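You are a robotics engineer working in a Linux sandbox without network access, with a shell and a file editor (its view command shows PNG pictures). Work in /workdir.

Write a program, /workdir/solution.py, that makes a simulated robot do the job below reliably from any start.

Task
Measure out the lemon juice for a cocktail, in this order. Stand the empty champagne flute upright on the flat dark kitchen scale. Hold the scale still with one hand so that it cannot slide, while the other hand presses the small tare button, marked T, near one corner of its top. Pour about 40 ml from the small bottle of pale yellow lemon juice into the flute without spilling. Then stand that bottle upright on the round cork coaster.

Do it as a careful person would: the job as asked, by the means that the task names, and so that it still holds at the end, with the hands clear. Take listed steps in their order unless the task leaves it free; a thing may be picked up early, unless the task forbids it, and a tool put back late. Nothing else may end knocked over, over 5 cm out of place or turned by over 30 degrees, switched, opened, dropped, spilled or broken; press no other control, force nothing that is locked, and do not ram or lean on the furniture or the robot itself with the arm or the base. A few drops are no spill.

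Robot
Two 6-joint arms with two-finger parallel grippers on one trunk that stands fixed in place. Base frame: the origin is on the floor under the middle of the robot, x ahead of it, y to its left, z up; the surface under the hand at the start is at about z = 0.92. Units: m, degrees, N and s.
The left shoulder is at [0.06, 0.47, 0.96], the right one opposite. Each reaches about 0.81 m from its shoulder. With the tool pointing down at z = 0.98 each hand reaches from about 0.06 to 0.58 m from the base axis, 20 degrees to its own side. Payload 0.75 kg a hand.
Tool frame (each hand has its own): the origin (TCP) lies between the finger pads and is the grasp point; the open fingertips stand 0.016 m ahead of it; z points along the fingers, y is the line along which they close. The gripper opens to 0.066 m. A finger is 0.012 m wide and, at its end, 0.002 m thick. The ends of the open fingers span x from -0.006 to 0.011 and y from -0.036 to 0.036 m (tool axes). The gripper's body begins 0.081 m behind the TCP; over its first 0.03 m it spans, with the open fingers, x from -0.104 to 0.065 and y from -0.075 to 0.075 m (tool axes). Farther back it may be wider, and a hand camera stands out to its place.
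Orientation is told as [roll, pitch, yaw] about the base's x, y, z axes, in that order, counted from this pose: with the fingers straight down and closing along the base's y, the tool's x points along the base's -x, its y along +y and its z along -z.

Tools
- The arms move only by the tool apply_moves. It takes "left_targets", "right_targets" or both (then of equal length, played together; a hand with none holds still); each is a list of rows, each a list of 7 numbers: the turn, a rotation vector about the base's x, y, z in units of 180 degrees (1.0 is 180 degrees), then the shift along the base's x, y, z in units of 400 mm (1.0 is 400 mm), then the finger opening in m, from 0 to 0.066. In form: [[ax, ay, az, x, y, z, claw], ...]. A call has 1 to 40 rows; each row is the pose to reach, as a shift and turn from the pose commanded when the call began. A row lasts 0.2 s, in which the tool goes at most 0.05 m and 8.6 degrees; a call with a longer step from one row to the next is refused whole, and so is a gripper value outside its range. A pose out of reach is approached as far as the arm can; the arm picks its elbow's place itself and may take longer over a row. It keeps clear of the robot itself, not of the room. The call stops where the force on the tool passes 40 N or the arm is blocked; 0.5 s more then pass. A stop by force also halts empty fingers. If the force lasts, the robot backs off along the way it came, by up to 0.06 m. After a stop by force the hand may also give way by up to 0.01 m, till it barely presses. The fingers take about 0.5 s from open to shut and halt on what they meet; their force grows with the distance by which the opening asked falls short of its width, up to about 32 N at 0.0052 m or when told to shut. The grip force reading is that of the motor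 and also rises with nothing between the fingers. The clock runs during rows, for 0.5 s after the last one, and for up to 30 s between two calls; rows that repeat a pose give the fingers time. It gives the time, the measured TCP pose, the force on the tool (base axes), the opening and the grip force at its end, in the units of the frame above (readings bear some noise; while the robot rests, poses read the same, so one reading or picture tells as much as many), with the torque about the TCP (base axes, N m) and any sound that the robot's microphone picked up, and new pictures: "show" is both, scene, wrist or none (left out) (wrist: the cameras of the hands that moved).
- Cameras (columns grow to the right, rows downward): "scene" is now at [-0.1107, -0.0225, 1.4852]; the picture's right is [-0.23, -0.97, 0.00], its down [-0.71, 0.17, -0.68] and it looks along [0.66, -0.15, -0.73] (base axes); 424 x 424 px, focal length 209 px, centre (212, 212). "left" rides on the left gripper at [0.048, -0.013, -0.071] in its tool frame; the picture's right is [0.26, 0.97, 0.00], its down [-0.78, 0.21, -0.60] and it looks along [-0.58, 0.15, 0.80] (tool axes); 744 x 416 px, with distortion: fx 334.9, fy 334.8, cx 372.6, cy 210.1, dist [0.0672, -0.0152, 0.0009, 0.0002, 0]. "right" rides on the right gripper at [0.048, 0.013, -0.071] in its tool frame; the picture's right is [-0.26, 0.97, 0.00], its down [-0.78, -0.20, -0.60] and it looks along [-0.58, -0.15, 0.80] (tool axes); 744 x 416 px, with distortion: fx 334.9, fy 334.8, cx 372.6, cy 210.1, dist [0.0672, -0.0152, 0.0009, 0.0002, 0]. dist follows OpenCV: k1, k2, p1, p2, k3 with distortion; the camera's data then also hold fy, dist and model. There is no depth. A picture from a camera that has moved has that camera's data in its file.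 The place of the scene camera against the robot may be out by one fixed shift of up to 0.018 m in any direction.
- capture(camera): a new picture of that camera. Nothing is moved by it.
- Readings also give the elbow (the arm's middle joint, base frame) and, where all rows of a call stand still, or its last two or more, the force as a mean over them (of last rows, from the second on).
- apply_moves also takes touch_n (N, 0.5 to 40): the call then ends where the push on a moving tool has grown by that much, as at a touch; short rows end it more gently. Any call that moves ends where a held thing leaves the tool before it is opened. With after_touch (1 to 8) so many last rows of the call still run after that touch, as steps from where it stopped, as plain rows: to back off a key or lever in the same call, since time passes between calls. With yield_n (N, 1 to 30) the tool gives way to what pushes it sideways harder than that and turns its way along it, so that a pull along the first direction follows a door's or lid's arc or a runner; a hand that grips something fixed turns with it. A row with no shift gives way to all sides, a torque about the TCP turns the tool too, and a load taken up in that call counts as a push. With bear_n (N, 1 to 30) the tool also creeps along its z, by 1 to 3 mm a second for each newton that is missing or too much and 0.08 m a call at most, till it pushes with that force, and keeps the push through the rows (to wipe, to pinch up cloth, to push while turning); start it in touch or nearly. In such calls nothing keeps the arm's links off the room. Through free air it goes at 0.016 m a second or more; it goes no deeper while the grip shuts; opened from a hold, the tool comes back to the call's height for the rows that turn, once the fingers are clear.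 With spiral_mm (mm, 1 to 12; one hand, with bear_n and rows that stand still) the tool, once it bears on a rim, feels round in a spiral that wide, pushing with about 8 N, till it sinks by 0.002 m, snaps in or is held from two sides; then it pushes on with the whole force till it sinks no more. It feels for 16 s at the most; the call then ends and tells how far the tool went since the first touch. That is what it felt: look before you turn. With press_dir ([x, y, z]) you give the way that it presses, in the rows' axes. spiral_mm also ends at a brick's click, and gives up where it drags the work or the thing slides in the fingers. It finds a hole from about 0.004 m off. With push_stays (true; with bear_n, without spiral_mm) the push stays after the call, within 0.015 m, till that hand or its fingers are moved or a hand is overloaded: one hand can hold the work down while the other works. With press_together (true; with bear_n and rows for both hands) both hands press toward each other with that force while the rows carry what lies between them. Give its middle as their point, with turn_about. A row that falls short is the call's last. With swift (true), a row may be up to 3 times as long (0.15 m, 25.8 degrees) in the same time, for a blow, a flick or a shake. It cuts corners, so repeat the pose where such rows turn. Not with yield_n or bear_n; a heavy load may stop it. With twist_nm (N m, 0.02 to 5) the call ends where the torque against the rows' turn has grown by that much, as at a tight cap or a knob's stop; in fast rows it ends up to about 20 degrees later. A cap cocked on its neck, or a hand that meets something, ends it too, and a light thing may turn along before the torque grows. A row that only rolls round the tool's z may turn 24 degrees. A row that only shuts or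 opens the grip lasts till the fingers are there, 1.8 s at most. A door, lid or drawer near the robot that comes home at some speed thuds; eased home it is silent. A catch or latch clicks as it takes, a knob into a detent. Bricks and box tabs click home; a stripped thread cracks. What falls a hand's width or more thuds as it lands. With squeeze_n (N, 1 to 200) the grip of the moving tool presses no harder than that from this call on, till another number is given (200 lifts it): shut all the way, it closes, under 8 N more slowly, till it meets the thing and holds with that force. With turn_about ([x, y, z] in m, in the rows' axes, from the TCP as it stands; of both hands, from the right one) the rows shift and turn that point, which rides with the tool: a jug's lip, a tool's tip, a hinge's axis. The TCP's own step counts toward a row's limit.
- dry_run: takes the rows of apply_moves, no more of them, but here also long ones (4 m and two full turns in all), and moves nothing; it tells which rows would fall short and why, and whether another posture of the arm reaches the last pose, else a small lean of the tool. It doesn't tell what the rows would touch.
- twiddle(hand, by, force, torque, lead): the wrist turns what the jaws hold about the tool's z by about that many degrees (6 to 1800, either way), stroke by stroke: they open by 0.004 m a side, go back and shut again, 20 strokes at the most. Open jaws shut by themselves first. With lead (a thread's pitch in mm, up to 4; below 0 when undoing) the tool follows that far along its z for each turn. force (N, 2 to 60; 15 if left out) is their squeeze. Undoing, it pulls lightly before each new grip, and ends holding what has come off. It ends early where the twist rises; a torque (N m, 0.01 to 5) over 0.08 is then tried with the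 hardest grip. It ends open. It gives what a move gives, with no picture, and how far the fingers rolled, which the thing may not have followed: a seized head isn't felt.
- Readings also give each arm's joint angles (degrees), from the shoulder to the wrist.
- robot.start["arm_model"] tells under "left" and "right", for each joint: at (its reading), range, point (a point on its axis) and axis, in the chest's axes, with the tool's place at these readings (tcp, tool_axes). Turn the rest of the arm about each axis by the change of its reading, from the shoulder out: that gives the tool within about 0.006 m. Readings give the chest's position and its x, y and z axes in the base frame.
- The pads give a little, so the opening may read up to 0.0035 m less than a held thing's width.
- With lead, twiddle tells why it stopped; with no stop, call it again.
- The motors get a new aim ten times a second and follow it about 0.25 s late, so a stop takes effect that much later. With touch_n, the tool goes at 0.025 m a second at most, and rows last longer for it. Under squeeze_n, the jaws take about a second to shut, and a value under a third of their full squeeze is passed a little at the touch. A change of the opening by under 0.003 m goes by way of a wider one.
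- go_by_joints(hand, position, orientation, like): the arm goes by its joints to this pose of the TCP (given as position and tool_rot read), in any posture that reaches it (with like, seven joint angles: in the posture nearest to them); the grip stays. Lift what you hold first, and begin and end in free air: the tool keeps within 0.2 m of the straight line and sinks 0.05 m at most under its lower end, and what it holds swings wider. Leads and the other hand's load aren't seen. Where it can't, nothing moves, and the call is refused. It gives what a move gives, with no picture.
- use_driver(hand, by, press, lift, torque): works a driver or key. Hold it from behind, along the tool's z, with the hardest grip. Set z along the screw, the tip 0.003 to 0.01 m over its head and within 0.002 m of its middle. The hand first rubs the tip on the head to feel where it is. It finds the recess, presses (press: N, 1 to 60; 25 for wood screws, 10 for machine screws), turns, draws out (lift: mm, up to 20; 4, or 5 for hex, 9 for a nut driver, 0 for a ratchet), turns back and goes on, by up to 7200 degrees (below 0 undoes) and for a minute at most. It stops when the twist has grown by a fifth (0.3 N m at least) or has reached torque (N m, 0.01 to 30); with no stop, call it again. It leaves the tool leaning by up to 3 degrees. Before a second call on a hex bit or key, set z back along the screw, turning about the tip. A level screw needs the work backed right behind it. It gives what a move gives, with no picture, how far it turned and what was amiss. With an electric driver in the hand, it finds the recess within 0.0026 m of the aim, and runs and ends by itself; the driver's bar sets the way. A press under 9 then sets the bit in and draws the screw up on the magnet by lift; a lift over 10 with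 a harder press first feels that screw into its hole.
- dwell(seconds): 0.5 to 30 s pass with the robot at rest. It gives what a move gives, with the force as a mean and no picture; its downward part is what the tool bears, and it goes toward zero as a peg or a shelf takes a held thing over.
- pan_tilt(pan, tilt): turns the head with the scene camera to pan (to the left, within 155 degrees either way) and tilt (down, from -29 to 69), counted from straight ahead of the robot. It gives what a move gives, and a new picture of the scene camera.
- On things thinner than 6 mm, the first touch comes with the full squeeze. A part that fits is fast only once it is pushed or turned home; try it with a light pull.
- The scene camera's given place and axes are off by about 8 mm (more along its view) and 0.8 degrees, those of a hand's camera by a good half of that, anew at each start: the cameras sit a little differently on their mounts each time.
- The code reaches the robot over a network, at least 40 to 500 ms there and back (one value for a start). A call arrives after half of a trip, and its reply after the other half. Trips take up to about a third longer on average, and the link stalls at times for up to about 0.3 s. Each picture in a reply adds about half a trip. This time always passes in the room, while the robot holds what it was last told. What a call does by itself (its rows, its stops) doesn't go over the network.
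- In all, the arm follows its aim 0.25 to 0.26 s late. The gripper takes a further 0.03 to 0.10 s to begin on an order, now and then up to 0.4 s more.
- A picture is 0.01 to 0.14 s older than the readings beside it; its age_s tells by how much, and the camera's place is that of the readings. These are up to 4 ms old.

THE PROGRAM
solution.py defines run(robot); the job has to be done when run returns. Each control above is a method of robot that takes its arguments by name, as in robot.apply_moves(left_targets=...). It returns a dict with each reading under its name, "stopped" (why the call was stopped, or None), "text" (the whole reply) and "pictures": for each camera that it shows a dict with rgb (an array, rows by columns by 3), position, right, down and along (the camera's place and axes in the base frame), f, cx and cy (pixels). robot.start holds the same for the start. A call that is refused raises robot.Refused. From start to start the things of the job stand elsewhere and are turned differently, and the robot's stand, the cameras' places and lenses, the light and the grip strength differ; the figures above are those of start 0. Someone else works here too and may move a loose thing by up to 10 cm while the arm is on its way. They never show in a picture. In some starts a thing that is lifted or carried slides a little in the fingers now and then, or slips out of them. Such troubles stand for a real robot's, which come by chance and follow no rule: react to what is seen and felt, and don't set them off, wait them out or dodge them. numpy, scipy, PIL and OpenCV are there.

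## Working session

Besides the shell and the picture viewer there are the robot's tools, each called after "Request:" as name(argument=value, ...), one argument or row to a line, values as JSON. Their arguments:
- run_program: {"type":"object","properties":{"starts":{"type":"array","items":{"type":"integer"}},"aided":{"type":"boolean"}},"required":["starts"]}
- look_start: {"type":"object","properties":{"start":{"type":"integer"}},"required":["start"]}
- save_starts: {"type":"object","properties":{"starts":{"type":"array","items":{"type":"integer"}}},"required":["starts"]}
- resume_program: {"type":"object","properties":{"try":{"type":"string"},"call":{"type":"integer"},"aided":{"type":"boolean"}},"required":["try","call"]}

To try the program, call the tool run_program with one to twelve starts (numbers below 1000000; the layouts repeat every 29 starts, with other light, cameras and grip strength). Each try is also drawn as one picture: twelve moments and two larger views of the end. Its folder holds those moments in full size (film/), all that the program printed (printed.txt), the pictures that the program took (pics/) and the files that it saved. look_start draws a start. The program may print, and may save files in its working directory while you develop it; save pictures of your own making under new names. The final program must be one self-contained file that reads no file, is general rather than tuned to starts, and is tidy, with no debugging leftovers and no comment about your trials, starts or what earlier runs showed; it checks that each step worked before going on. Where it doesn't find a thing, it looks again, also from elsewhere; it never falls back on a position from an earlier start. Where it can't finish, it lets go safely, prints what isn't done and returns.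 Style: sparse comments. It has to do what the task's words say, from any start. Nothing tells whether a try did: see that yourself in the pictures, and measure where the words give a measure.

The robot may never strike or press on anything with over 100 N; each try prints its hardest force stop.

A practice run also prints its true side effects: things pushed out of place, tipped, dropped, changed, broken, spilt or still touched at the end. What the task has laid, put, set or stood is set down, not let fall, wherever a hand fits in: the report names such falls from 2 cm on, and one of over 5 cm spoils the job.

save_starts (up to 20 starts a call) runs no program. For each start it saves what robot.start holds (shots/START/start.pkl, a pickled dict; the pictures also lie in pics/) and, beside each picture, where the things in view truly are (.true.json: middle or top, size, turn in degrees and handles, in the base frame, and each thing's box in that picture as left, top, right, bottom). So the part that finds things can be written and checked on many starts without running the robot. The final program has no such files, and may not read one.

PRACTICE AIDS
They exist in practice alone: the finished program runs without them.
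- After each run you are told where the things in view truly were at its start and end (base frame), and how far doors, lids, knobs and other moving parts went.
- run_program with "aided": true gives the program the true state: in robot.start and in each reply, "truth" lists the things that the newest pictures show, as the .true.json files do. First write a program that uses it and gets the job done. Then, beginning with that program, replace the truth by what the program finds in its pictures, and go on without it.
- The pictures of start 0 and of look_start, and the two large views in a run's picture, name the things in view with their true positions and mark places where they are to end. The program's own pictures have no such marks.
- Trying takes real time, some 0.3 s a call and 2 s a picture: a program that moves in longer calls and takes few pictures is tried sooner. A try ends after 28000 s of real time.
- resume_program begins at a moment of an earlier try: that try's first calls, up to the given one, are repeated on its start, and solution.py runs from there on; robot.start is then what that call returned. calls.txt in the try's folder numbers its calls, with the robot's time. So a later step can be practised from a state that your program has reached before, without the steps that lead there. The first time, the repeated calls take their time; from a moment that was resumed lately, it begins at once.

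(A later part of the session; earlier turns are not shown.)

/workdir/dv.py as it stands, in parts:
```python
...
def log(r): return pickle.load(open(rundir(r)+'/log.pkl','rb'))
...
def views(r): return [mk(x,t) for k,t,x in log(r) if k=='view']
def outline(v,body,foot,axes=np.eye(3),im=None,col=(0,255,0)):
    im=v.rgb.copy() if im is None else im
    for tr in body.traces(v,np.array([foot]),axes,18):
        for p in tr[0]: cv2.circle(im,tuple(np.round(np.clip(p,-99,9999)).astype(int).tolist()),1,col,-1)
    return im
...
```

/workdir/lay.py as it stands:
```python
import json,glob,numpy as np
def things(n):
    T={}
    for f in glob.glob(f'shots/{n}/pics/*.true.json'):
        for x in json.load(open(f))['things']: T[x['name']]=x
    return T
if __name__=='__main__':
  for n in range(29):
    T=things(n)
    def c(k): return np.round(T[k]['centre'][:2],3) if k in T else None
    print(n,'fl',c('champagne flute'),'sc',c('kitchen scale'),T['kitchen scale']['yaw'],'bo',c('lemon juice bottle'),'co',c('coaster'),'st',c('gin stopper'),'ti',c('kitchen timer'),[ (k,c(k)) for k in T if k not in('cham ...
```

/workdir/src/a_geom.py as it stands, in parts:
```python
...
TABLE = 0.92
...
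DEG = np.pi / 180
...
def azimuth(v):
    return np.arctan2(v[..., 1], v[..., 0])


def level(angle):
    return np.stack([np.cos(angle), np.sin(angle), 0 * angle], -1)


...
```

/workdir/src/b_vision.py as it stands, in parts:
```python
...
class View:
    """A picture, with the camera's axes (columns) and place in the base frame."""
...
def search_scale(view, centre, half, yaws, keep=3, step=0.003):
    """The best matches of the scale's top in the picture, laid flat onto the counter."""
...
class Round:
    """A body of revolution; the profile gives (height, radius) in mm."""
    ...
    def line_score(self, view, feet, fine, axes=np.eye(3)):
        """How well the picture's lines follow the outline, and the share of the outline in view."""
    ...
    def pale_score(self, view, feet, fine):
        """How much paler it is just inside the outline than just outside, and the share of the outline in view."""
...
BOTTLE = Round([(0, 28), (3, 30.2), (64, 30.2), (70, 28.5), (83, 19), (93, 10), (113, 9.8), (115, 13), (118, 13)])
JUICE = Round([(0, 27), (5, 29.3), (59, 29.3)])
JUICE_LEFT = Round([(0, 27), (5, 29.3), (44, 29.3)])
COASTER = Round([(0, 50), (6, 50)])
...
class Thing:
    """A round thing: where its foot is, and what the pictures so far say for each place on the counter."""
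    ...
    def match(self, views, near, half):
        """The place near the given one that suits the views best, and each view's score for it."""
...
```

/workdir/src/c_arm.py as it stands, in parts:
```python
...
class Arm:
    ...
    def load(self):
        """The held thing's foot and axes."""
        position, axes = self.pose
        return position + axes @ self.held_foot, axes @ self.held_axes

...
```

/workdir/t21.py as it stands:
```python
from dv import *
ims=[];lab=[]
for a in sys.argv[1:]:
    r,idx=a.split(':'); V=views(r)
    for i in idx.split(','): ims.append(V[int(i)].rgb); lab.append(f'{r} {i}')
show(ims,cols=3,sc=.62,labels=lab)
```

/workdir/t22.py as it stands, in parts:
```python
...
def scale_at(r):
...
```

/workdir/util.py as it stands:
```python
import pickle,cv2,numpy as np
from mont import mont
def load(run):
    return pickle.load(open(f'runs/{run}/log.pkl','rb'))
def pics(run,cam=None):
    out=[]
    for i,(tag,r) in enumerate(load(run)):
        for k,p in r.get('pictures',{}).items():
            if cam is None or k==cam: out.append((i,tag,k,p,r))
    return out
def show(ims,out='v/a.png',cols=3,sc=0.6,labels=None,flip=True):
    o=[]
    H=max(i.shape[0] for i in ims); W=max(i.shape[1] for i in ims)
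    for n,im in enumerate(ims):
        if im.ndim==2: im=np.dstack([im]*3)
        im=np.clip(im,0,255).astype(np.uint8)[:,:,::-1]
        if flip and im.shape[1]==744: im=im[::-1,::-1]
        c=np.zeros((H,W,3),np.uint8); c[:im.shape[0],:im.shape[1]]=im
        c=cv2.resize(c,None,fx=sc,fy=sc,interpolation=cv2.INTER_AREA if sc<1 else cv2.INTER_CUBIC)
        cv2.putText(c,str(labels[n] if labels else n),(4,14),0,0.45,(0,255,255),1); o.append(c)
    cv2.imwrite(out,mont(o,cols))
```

```bash
cd /workdir && for s in 2 3 5 10 12; do echo == $s; grep "seek\|grip\|set \|near\|press" runs/008_start$s/notes.txt | cut -c8-100 | awk '{printf "%s; ", $0}' | cut -c1-1100; echo; done; timeout 100 python3 t21.py 008_start2:74,75,76,77,78,79 008_start3:77,78,79 008_start10:76,77,78
```

```text
== 2
v15 seek bottle [0.503 -0.062 0.92] [0.6986]; v16 seek bottle [0.5025 -0.061 0.92] [0.6906 0.4663]; v17 seek coaster [0.673 -0.041 0.92] [0.8374]; v18 seek coaster [0.673 -0.041 0.92] [0.8374 0.8268]; v21 seek flute [0.6335 0.286 0.92] [0.5062]; v22 seek flute [0.633 0.2855 0.92] [0.4975 0.4582]; v25 grip 0.0489 [0.0005 0. 0.0987]; v29 set [0.5523 0.1091 0.9373] 0.938 0.0488; v32 near 0.6583 [-0.0001 -0.0007 0.] 115; v32 press [-0. -0.0004 0.0011]; v35 near 0.2152 [0. 0. 0.] None; v35 press [-0.0008 -0.0001 -0.0033]; v41 grip 0.0196 [-0.0041 -0.0011 0.1036]; v77 seek coaster [0.8125 0.2305 0.92] [0.4704]; v78 seek coaster [0.809 0.23 0.92] [0.3488 0.3394]; v79 seek coaster [0.5795 0.1255 0.938] [0.4044]; v80 seek coaster [0.5705 0.13 0.938] [0.3092 0.2837]; v83 seek coaster [0.8125 0.229 0.92] [0.441]; v84 seek coaster [0.8155 0.2225 0.92] [0.1283 0.669]; v85 seek coaster [0.812 0.2295 0.92] [0.4289]; v86 seek coaster [0.817 0.2215 0.92] [0.0994 0.6596]; v89 seek coaster [0.815 0.228 0.92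] [0.4372]; v90 seek coaster [0.797 0.2415 0.92] [0.3726 0.2586]; v91 seek coaster [0.814 0.2285 

== 3
v15 seek bottle [0.497 -0.3185 0.92] [0.6028]; v16 seek bottle [0.497 -0.3175 0.92] [0.5457 0.628]; v17 seek coaster [0.674 -0.2155 0.92] [0.819]; v18 seek coaster [0.6745 -0.215 0.92] [0.8101 0.4914]; v21 seek flute [0.5845 0.27 0.92] [0.4633]; v22 seek flute [0.586 0.2705 0.92] [0.4482 0.5177]; v25 grip 0.0492 [0.0013 0.0008 0.0997]; v29 set [0.5464 0.0014 0.9385] 0.938 0.0492; v32 near 0.5886 [-0.0013 -0.0008 0.] None; v32 press [-0.0005 -0.0012 0.001]; v35 near 0.486 [0.0007 -0.0002 0.] None; v35 press [-0.0005 -0.0005 -0.0027]; v41 grip 0.0189 [-0.0043 0. 0.1046]; v77 set [0.6745 -0.2135 0.9246] 0.926 0.019; 

== 5
v15 seek bottle [0.459 -0.184 0.92] [0.6135]; v16 seek bottle [0.459 -0.184 0.92] [0.6135 0.4308]; v17 seek coaster [0.5835 -0.2665 0.92] [0.7928]; v18 seek coaster [0.5835 -0.2665 0.92] [0.7928 0.7792]; v21 seek flute [0.5265 0.225 0.92] [0.4603]; v22 seek flute [0.526 0.2255 0.92] [0.457 0.4877]; v25 grip 0.0483 [0.0001 0.0008 0.0995]; v29 set [0.4477 0.0297 0.9383] 0.938 0.0482; v32 near 0.5708 [0.0015 -0.0012 0.] 115; v32 press [0.0015 -0.0011 0.0014]; v35 near 0.6945 [-0.0016 0.0009 0.] 115; v35 press [-0.0005 0.0005 -0.0005]; v41 grip 0.0197 [-0.0042 -0.0018 0.1066]; 

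== 10
v15 seek bottle [0.4805 -0.169 0.92] [0.8012]; v16 seek bottle [0.4815 -0.1695 0.92] [0.7774 0.7417]; v17 seek coaster [0.631 0.0395 0.92] [0.8816]; v18 seek coaster [0.631 0.0395 0.92] [0.8816 0.9077]; v21 seek flute [0.5955 0.2585 0.92] [0.3926]; v22 seek flute [0.592 0.257 0.92] [0.3628 0.4017]; v25 grip 0.0473 [0.0018 -0.0002 0.1005]; v29 set [0.4089 0.1697 0.9368] 0.938 0.0473; v32 near 0.6482 [0.0005 -0.0011 0.] 115; v32 press [0.0003 -0.0011 0.0007]; v35 near 0.6138 [-0.0005 0.0038 0.] 115; v35 press [0. 0.0007 -0.0002]; v41 grip 0.0198 [-0.0041 0.0006 0.1057]; v76 set [0.6352 0.0335 0.9263] 0.926 0.0198; 

== 12
v15 seek bottle [0.4455 -0.0905 0.92] [0.6906]; v16 seek bottle [0.4455 -0.0905 0.92] [0.6906 0.5726]; v17 seek coaster [0.662 -0.208 0.92] [0.8087]; v18 seek coaster [0.662 -0.2075 0.92] [0.7966 0.554]; v21 seek flute [0.645 0.2685 0.92] [0.5073]; v22 seek flute [0.646 0.269 0.92] [0.4999 0.3948]; v25 grip 0.0489 [-0.0006 -0.0016 0.0997]; v29 set [0.5291 0.0492 0.9382] 0.938 0.0489; v32 near 0.6631 [0. -0.0009 0.] 115; v32 press [0.0007 -0.0006 0.0004]; v35 near 0.2365 [0. 0. 0.] None; v35 press [-0. 0. -0.0028]; v41 grip 0.0198 [-0.0046 -0.0016 0.1019]; 
```

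View /workdir/v/a.png

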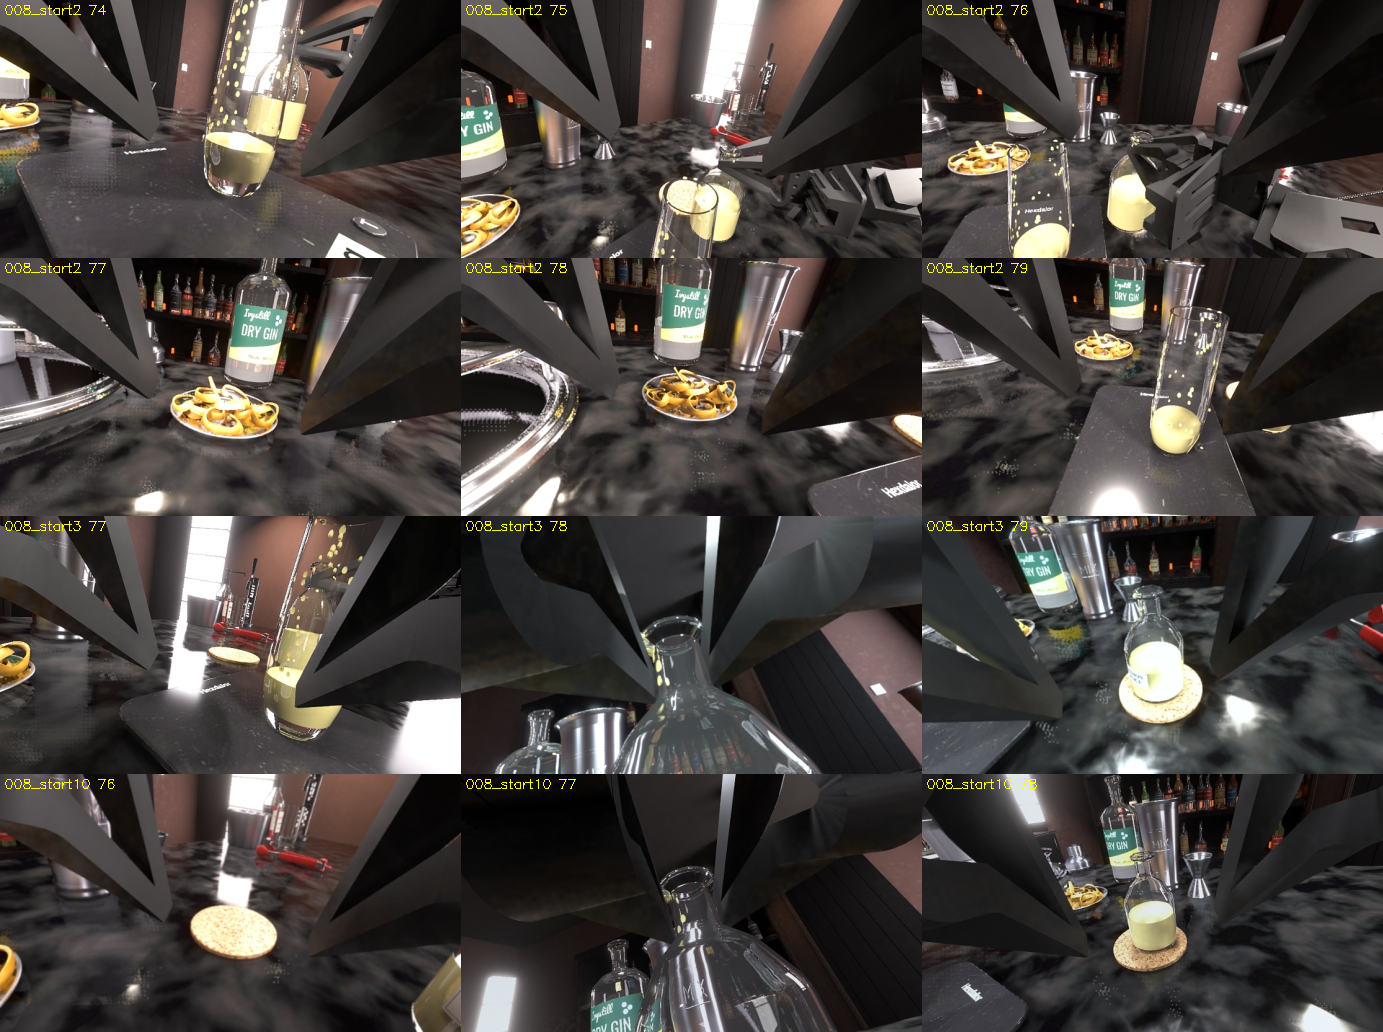

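```bash
cd /workdir && cat > t26.py <<'E'
from dv import *
import lay
out=[]
for n in range(40):
    st=pickle.load(open(f'shots/{n}/start.pkl','rb')); v=View(st['pictures']['scene']); T=lay.things(n)
    if 'coaster' not in T: continue
    g=search_scale(v,(0.48,0),(0.25,0.4),np.arange(0,360,4)*DEG)[0]
    v.place=v.place+np.r_[np.array(T['kitchen scale']['centre'][:2])-g.origin[:2],0]
    th=Thing('c',COASTER,COASTER.pale_score,.5); f=np.r_[T['coaster']['centre'][:2],TABLE]
    t=time.time(); p,(s,)=th.match([v],f+[.04,.03,0],.11)
    out.append(np.r_[(p-f)[:2]*1000,s]); print(n,np.round(out[-1],2),end='; ')
print(np.std(out,0),np.mean(out,0))
for r,i in(('008_start0',78),('008_start3',79),('008_start10',78)):
    V=views(r); v=V[i]; near=[x for k,t,x in log(r) if k=='note' and x[0]=='set'][-1][1]; near=np.r_[near[:2],.926]
    for name,sc in(('pale',JUICE_LEFT.pale_score),('line',BOTTLE.line_score)):
        th=Thing('b',BOTTLE,sc,.3)
        for half in(.01,.11):
            p,(s,)=th.match([v],near,half); print(r,name,half,(p-near)*1000,round(s,2))
E
timeout 500 python3 t26.py; timeout 100 python3 t21.py 008_start0:26,28,30,42,44,45 008_start5:26,28,30,42,44,45 008_start10:26,28,30
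```

```text
0 [ 4.  -6.5  0.4]; 1 [ 3.5  -5.5   0.59]; 2 [7.   0.5  0.52]; 3 [4.5  2.   0.52]; 4 [ 4.   -9.    0.56]; 5 [ 6.5  -8.5   0.42]; 6 [ 3.   -2.5   0.36]; 7 [-10.    -2.5    0.31]; 8 [7.   2.5  0.53]; 9 [-1.   -2.    0.34]; 10 [7.5  9.5  0.37]; 11 [4.   0.   0.48]; 12 [3.5  1.   0.46]; 13 [13.    4.    0.34]; 14 [ 2.   -4.5   0.51]; 15 [ 3.5  -3.5   0.38]; 16 [-9.5   1.5   0.52]; 17 [-13.    -2.5    0.36]; 18 [-2.5   4.5   0.43]; 19 [ 1.  -2.   0.5]; 20 [-4.5  -6.5   0.33]; 21 [-4.   -1.5   0.48]; 22 [ 1.5  -3.5   0.37]; 23 [ 7.5  -2.    0.39]; 24 [4.5 0.  0.4]; 25 [ 4.  -1.   0.3]; 26 [-2.5  -3.    0.37]; 27 [-1.    3.    0.56]; 28 [7.   0.5  0.48]; 29 [-7.5   0.    0.46]; 30 [12.5  -1.5   0.47]; 31 [10.  -2.5  0.4]; 32 [ 0.5  -9.    0.35]; 33 [-3.5   1.    0.54]; 34 [ 12.   -13.5    0.48]; 35 [1.5 0.5 0.3]; 36 [16.    2.    0.69]; 37 [6.5  2.5  0.34]; 38 [6.   0.5  0.42]; 39 [-1.5  -4.5   0.49]; [6.286 4.222 0.089] [ 2.575 -1.55   0.438]
008_start0 pale 0.01 [10.   2.5  0. ] 0.27
008_start0 pale 0.11 [-24.5 -14.    0. ] 0.3
008_start0 line 0.01 [6. 4. 0.] 0.35
008_start0 line 0.11 [6. 4. 0.] 0.35
008_start3 pale 0.01 [-1. -1.  0.] 0.22
008_start3 pale 0.11 [-22.  -19.5   0. ] 0.27
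008_start3 line 0.01 [-3.  1.  0.] 0.37
008_start3 line 0.11 [-3.  1.  0.] 0.37
008_start10 pale 0.01 [3.5 2.5 0. ] 0.5
008_start10 pale 0.11 [3.5 2.5 0. ] 0.5
008_start10 line 0.01 [-1.5 -0.5  0. ] 0.39
008_start10 line 0.11 [-1.5 -0.5  0. ] 0.39
```

View /workdir/v/a.png

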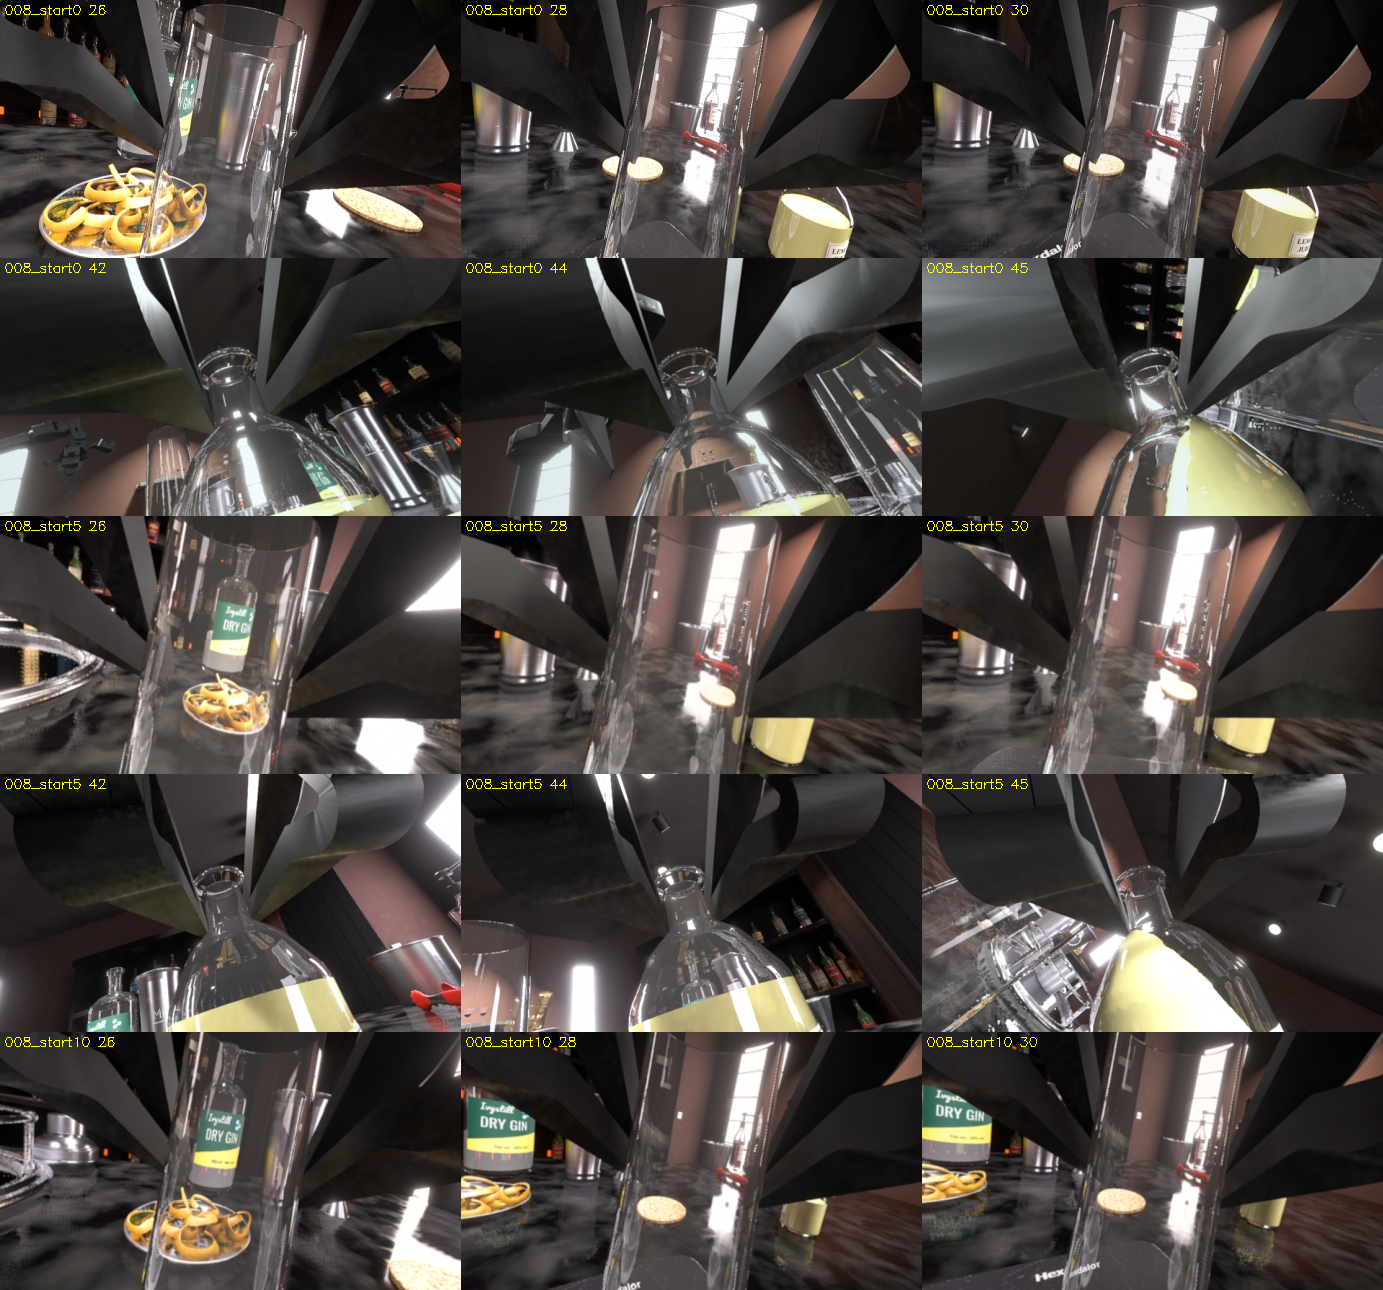

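```bash
cd /workdir && cat > t27.py <<'E'
from dv import *
import lay
from t22 import scale_at
data=[]
for s in (0,2,3,5,10,12):
    r=f'008_start{s}'; V=views(r); S=scale_at(r); T=lay.things(s)
    off=np.mean([x.origin[:2] for x in S[15:44]],0)-np.array(T['kitchen scale']['centre'][:2])
    for i in (15,16,39,40,41,42): data.append((V[i],np.r_[np.array(T['lemon juice bottle']['centre'][:2])+off,TABLE],i))
def slim(d): return Round([(h*1000,r*1000-d) for h,r in zip(BOTTLE.heights,BOTTLE.radii)])
def mix(B): return lambda v,f,fine: np.mean([JUICE.pale_score(v,f,fine),B.line_score(v,f,fine)],0)
for name,sc in (('pale',JUICE.pale_score),('line',BOTTLE.line_score),('line-.5',slim(.5).line_score),('line-1',slim(1).line_score),('mix',mix(BOTTLE)),('mix-1',mix(slim(1)))):
    th=Thing('f',BOTTLE,sc,.28); res={}
    for v,foot,i in data:
        f,(q,)=th.match([v],foot,.014); d=level(azimuth(foot-v.place))
        res.setdefault(i,[]).append(((f-foot)@d*1000,np.cross(d,f-foot)[2]*1000,q))
    print(name,' | '.join(f'{i}: {np.mean(x,0)[0]:.1f}±{np.std(x,0)[0]:.1f} {np.sqrt(np.mean(np.square(x),0))[1]:.1f} {np.mean(x,0)[2]:.2f}' for i,x in res.items()))
ims=[]
for v,foot,i in data:
    if i in(41,42): ims.append(outline(v,BOTTLE,foot))
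show(ims,cols=3,sc=.66)
E
timeout 500 python3 t27.py
```

```text
pale 15: -0.0±1.6 2.0 0.66 | 16: 0.3±2.3 1.4 0.60 | 39: 0.5±1.6 0.8 0.69 | 40: 2.8±3.0 1.6 0.61 | 41: 2.2±2.9 1.8 0.59 | 42: 5.5±9.9 11.1 0.15
line 15: -1.0±1.6 1.6 0.48 | 16: -1.0±1.9 0.8 0.49 | 39: -0.5±2.1 0.6 0.52 | 40: 2.4±4.2 1.5 0.46 | 41: 1.7±3.3 2.5 0.42 | 42: 2.5±3.1 2.1 0.32
line-.5 15: -1.4±1.6 1.6 0.48 | 16: -1.5±1.7 0.9 0.49 | 39: -1.4±2.2 0.8 0.52 | 40: 0.9±4.6 1.6 0.46 | 41: -0.4±2.4 2.6 0.43 | 42: 2.2±3.0 1.8 0.35
line-1 15: -1.6±1.9 1.7 0.48 | 16: -1.8±1.8 1.2 0.48 | 39: -1.6±2.2 0.9 0.51 | 40: -2.9±3.6 1.8 0.46 | 41: 0.3±8.7 3.1 0.43 | 42: 1.5±3.2 1.9 0.36
mix 15: -0.2±1.5 1.7 0.57 | 16: 0.0±2.1 1.0 0.53 | 39: 0.3±1.6 0.7 0.60 | 40: 1.2±2.6 1.5 0.52 | 41: -0.1±2.8 2.2 0.49 | 42: 2.5±3.0 2.1 0.21
mix-1 15: -0.2±1.8 1.7 0.56 | 16: -0.1±2.2 1.3 0.52 | 39: 0.1±1.8 0.4 0.58 | 40: 1.1±3.0 1.8 0.52 | 41: -1.9±3.0 2.0 0.51 | 42: 1.5±3.2 1.7 0.23
```

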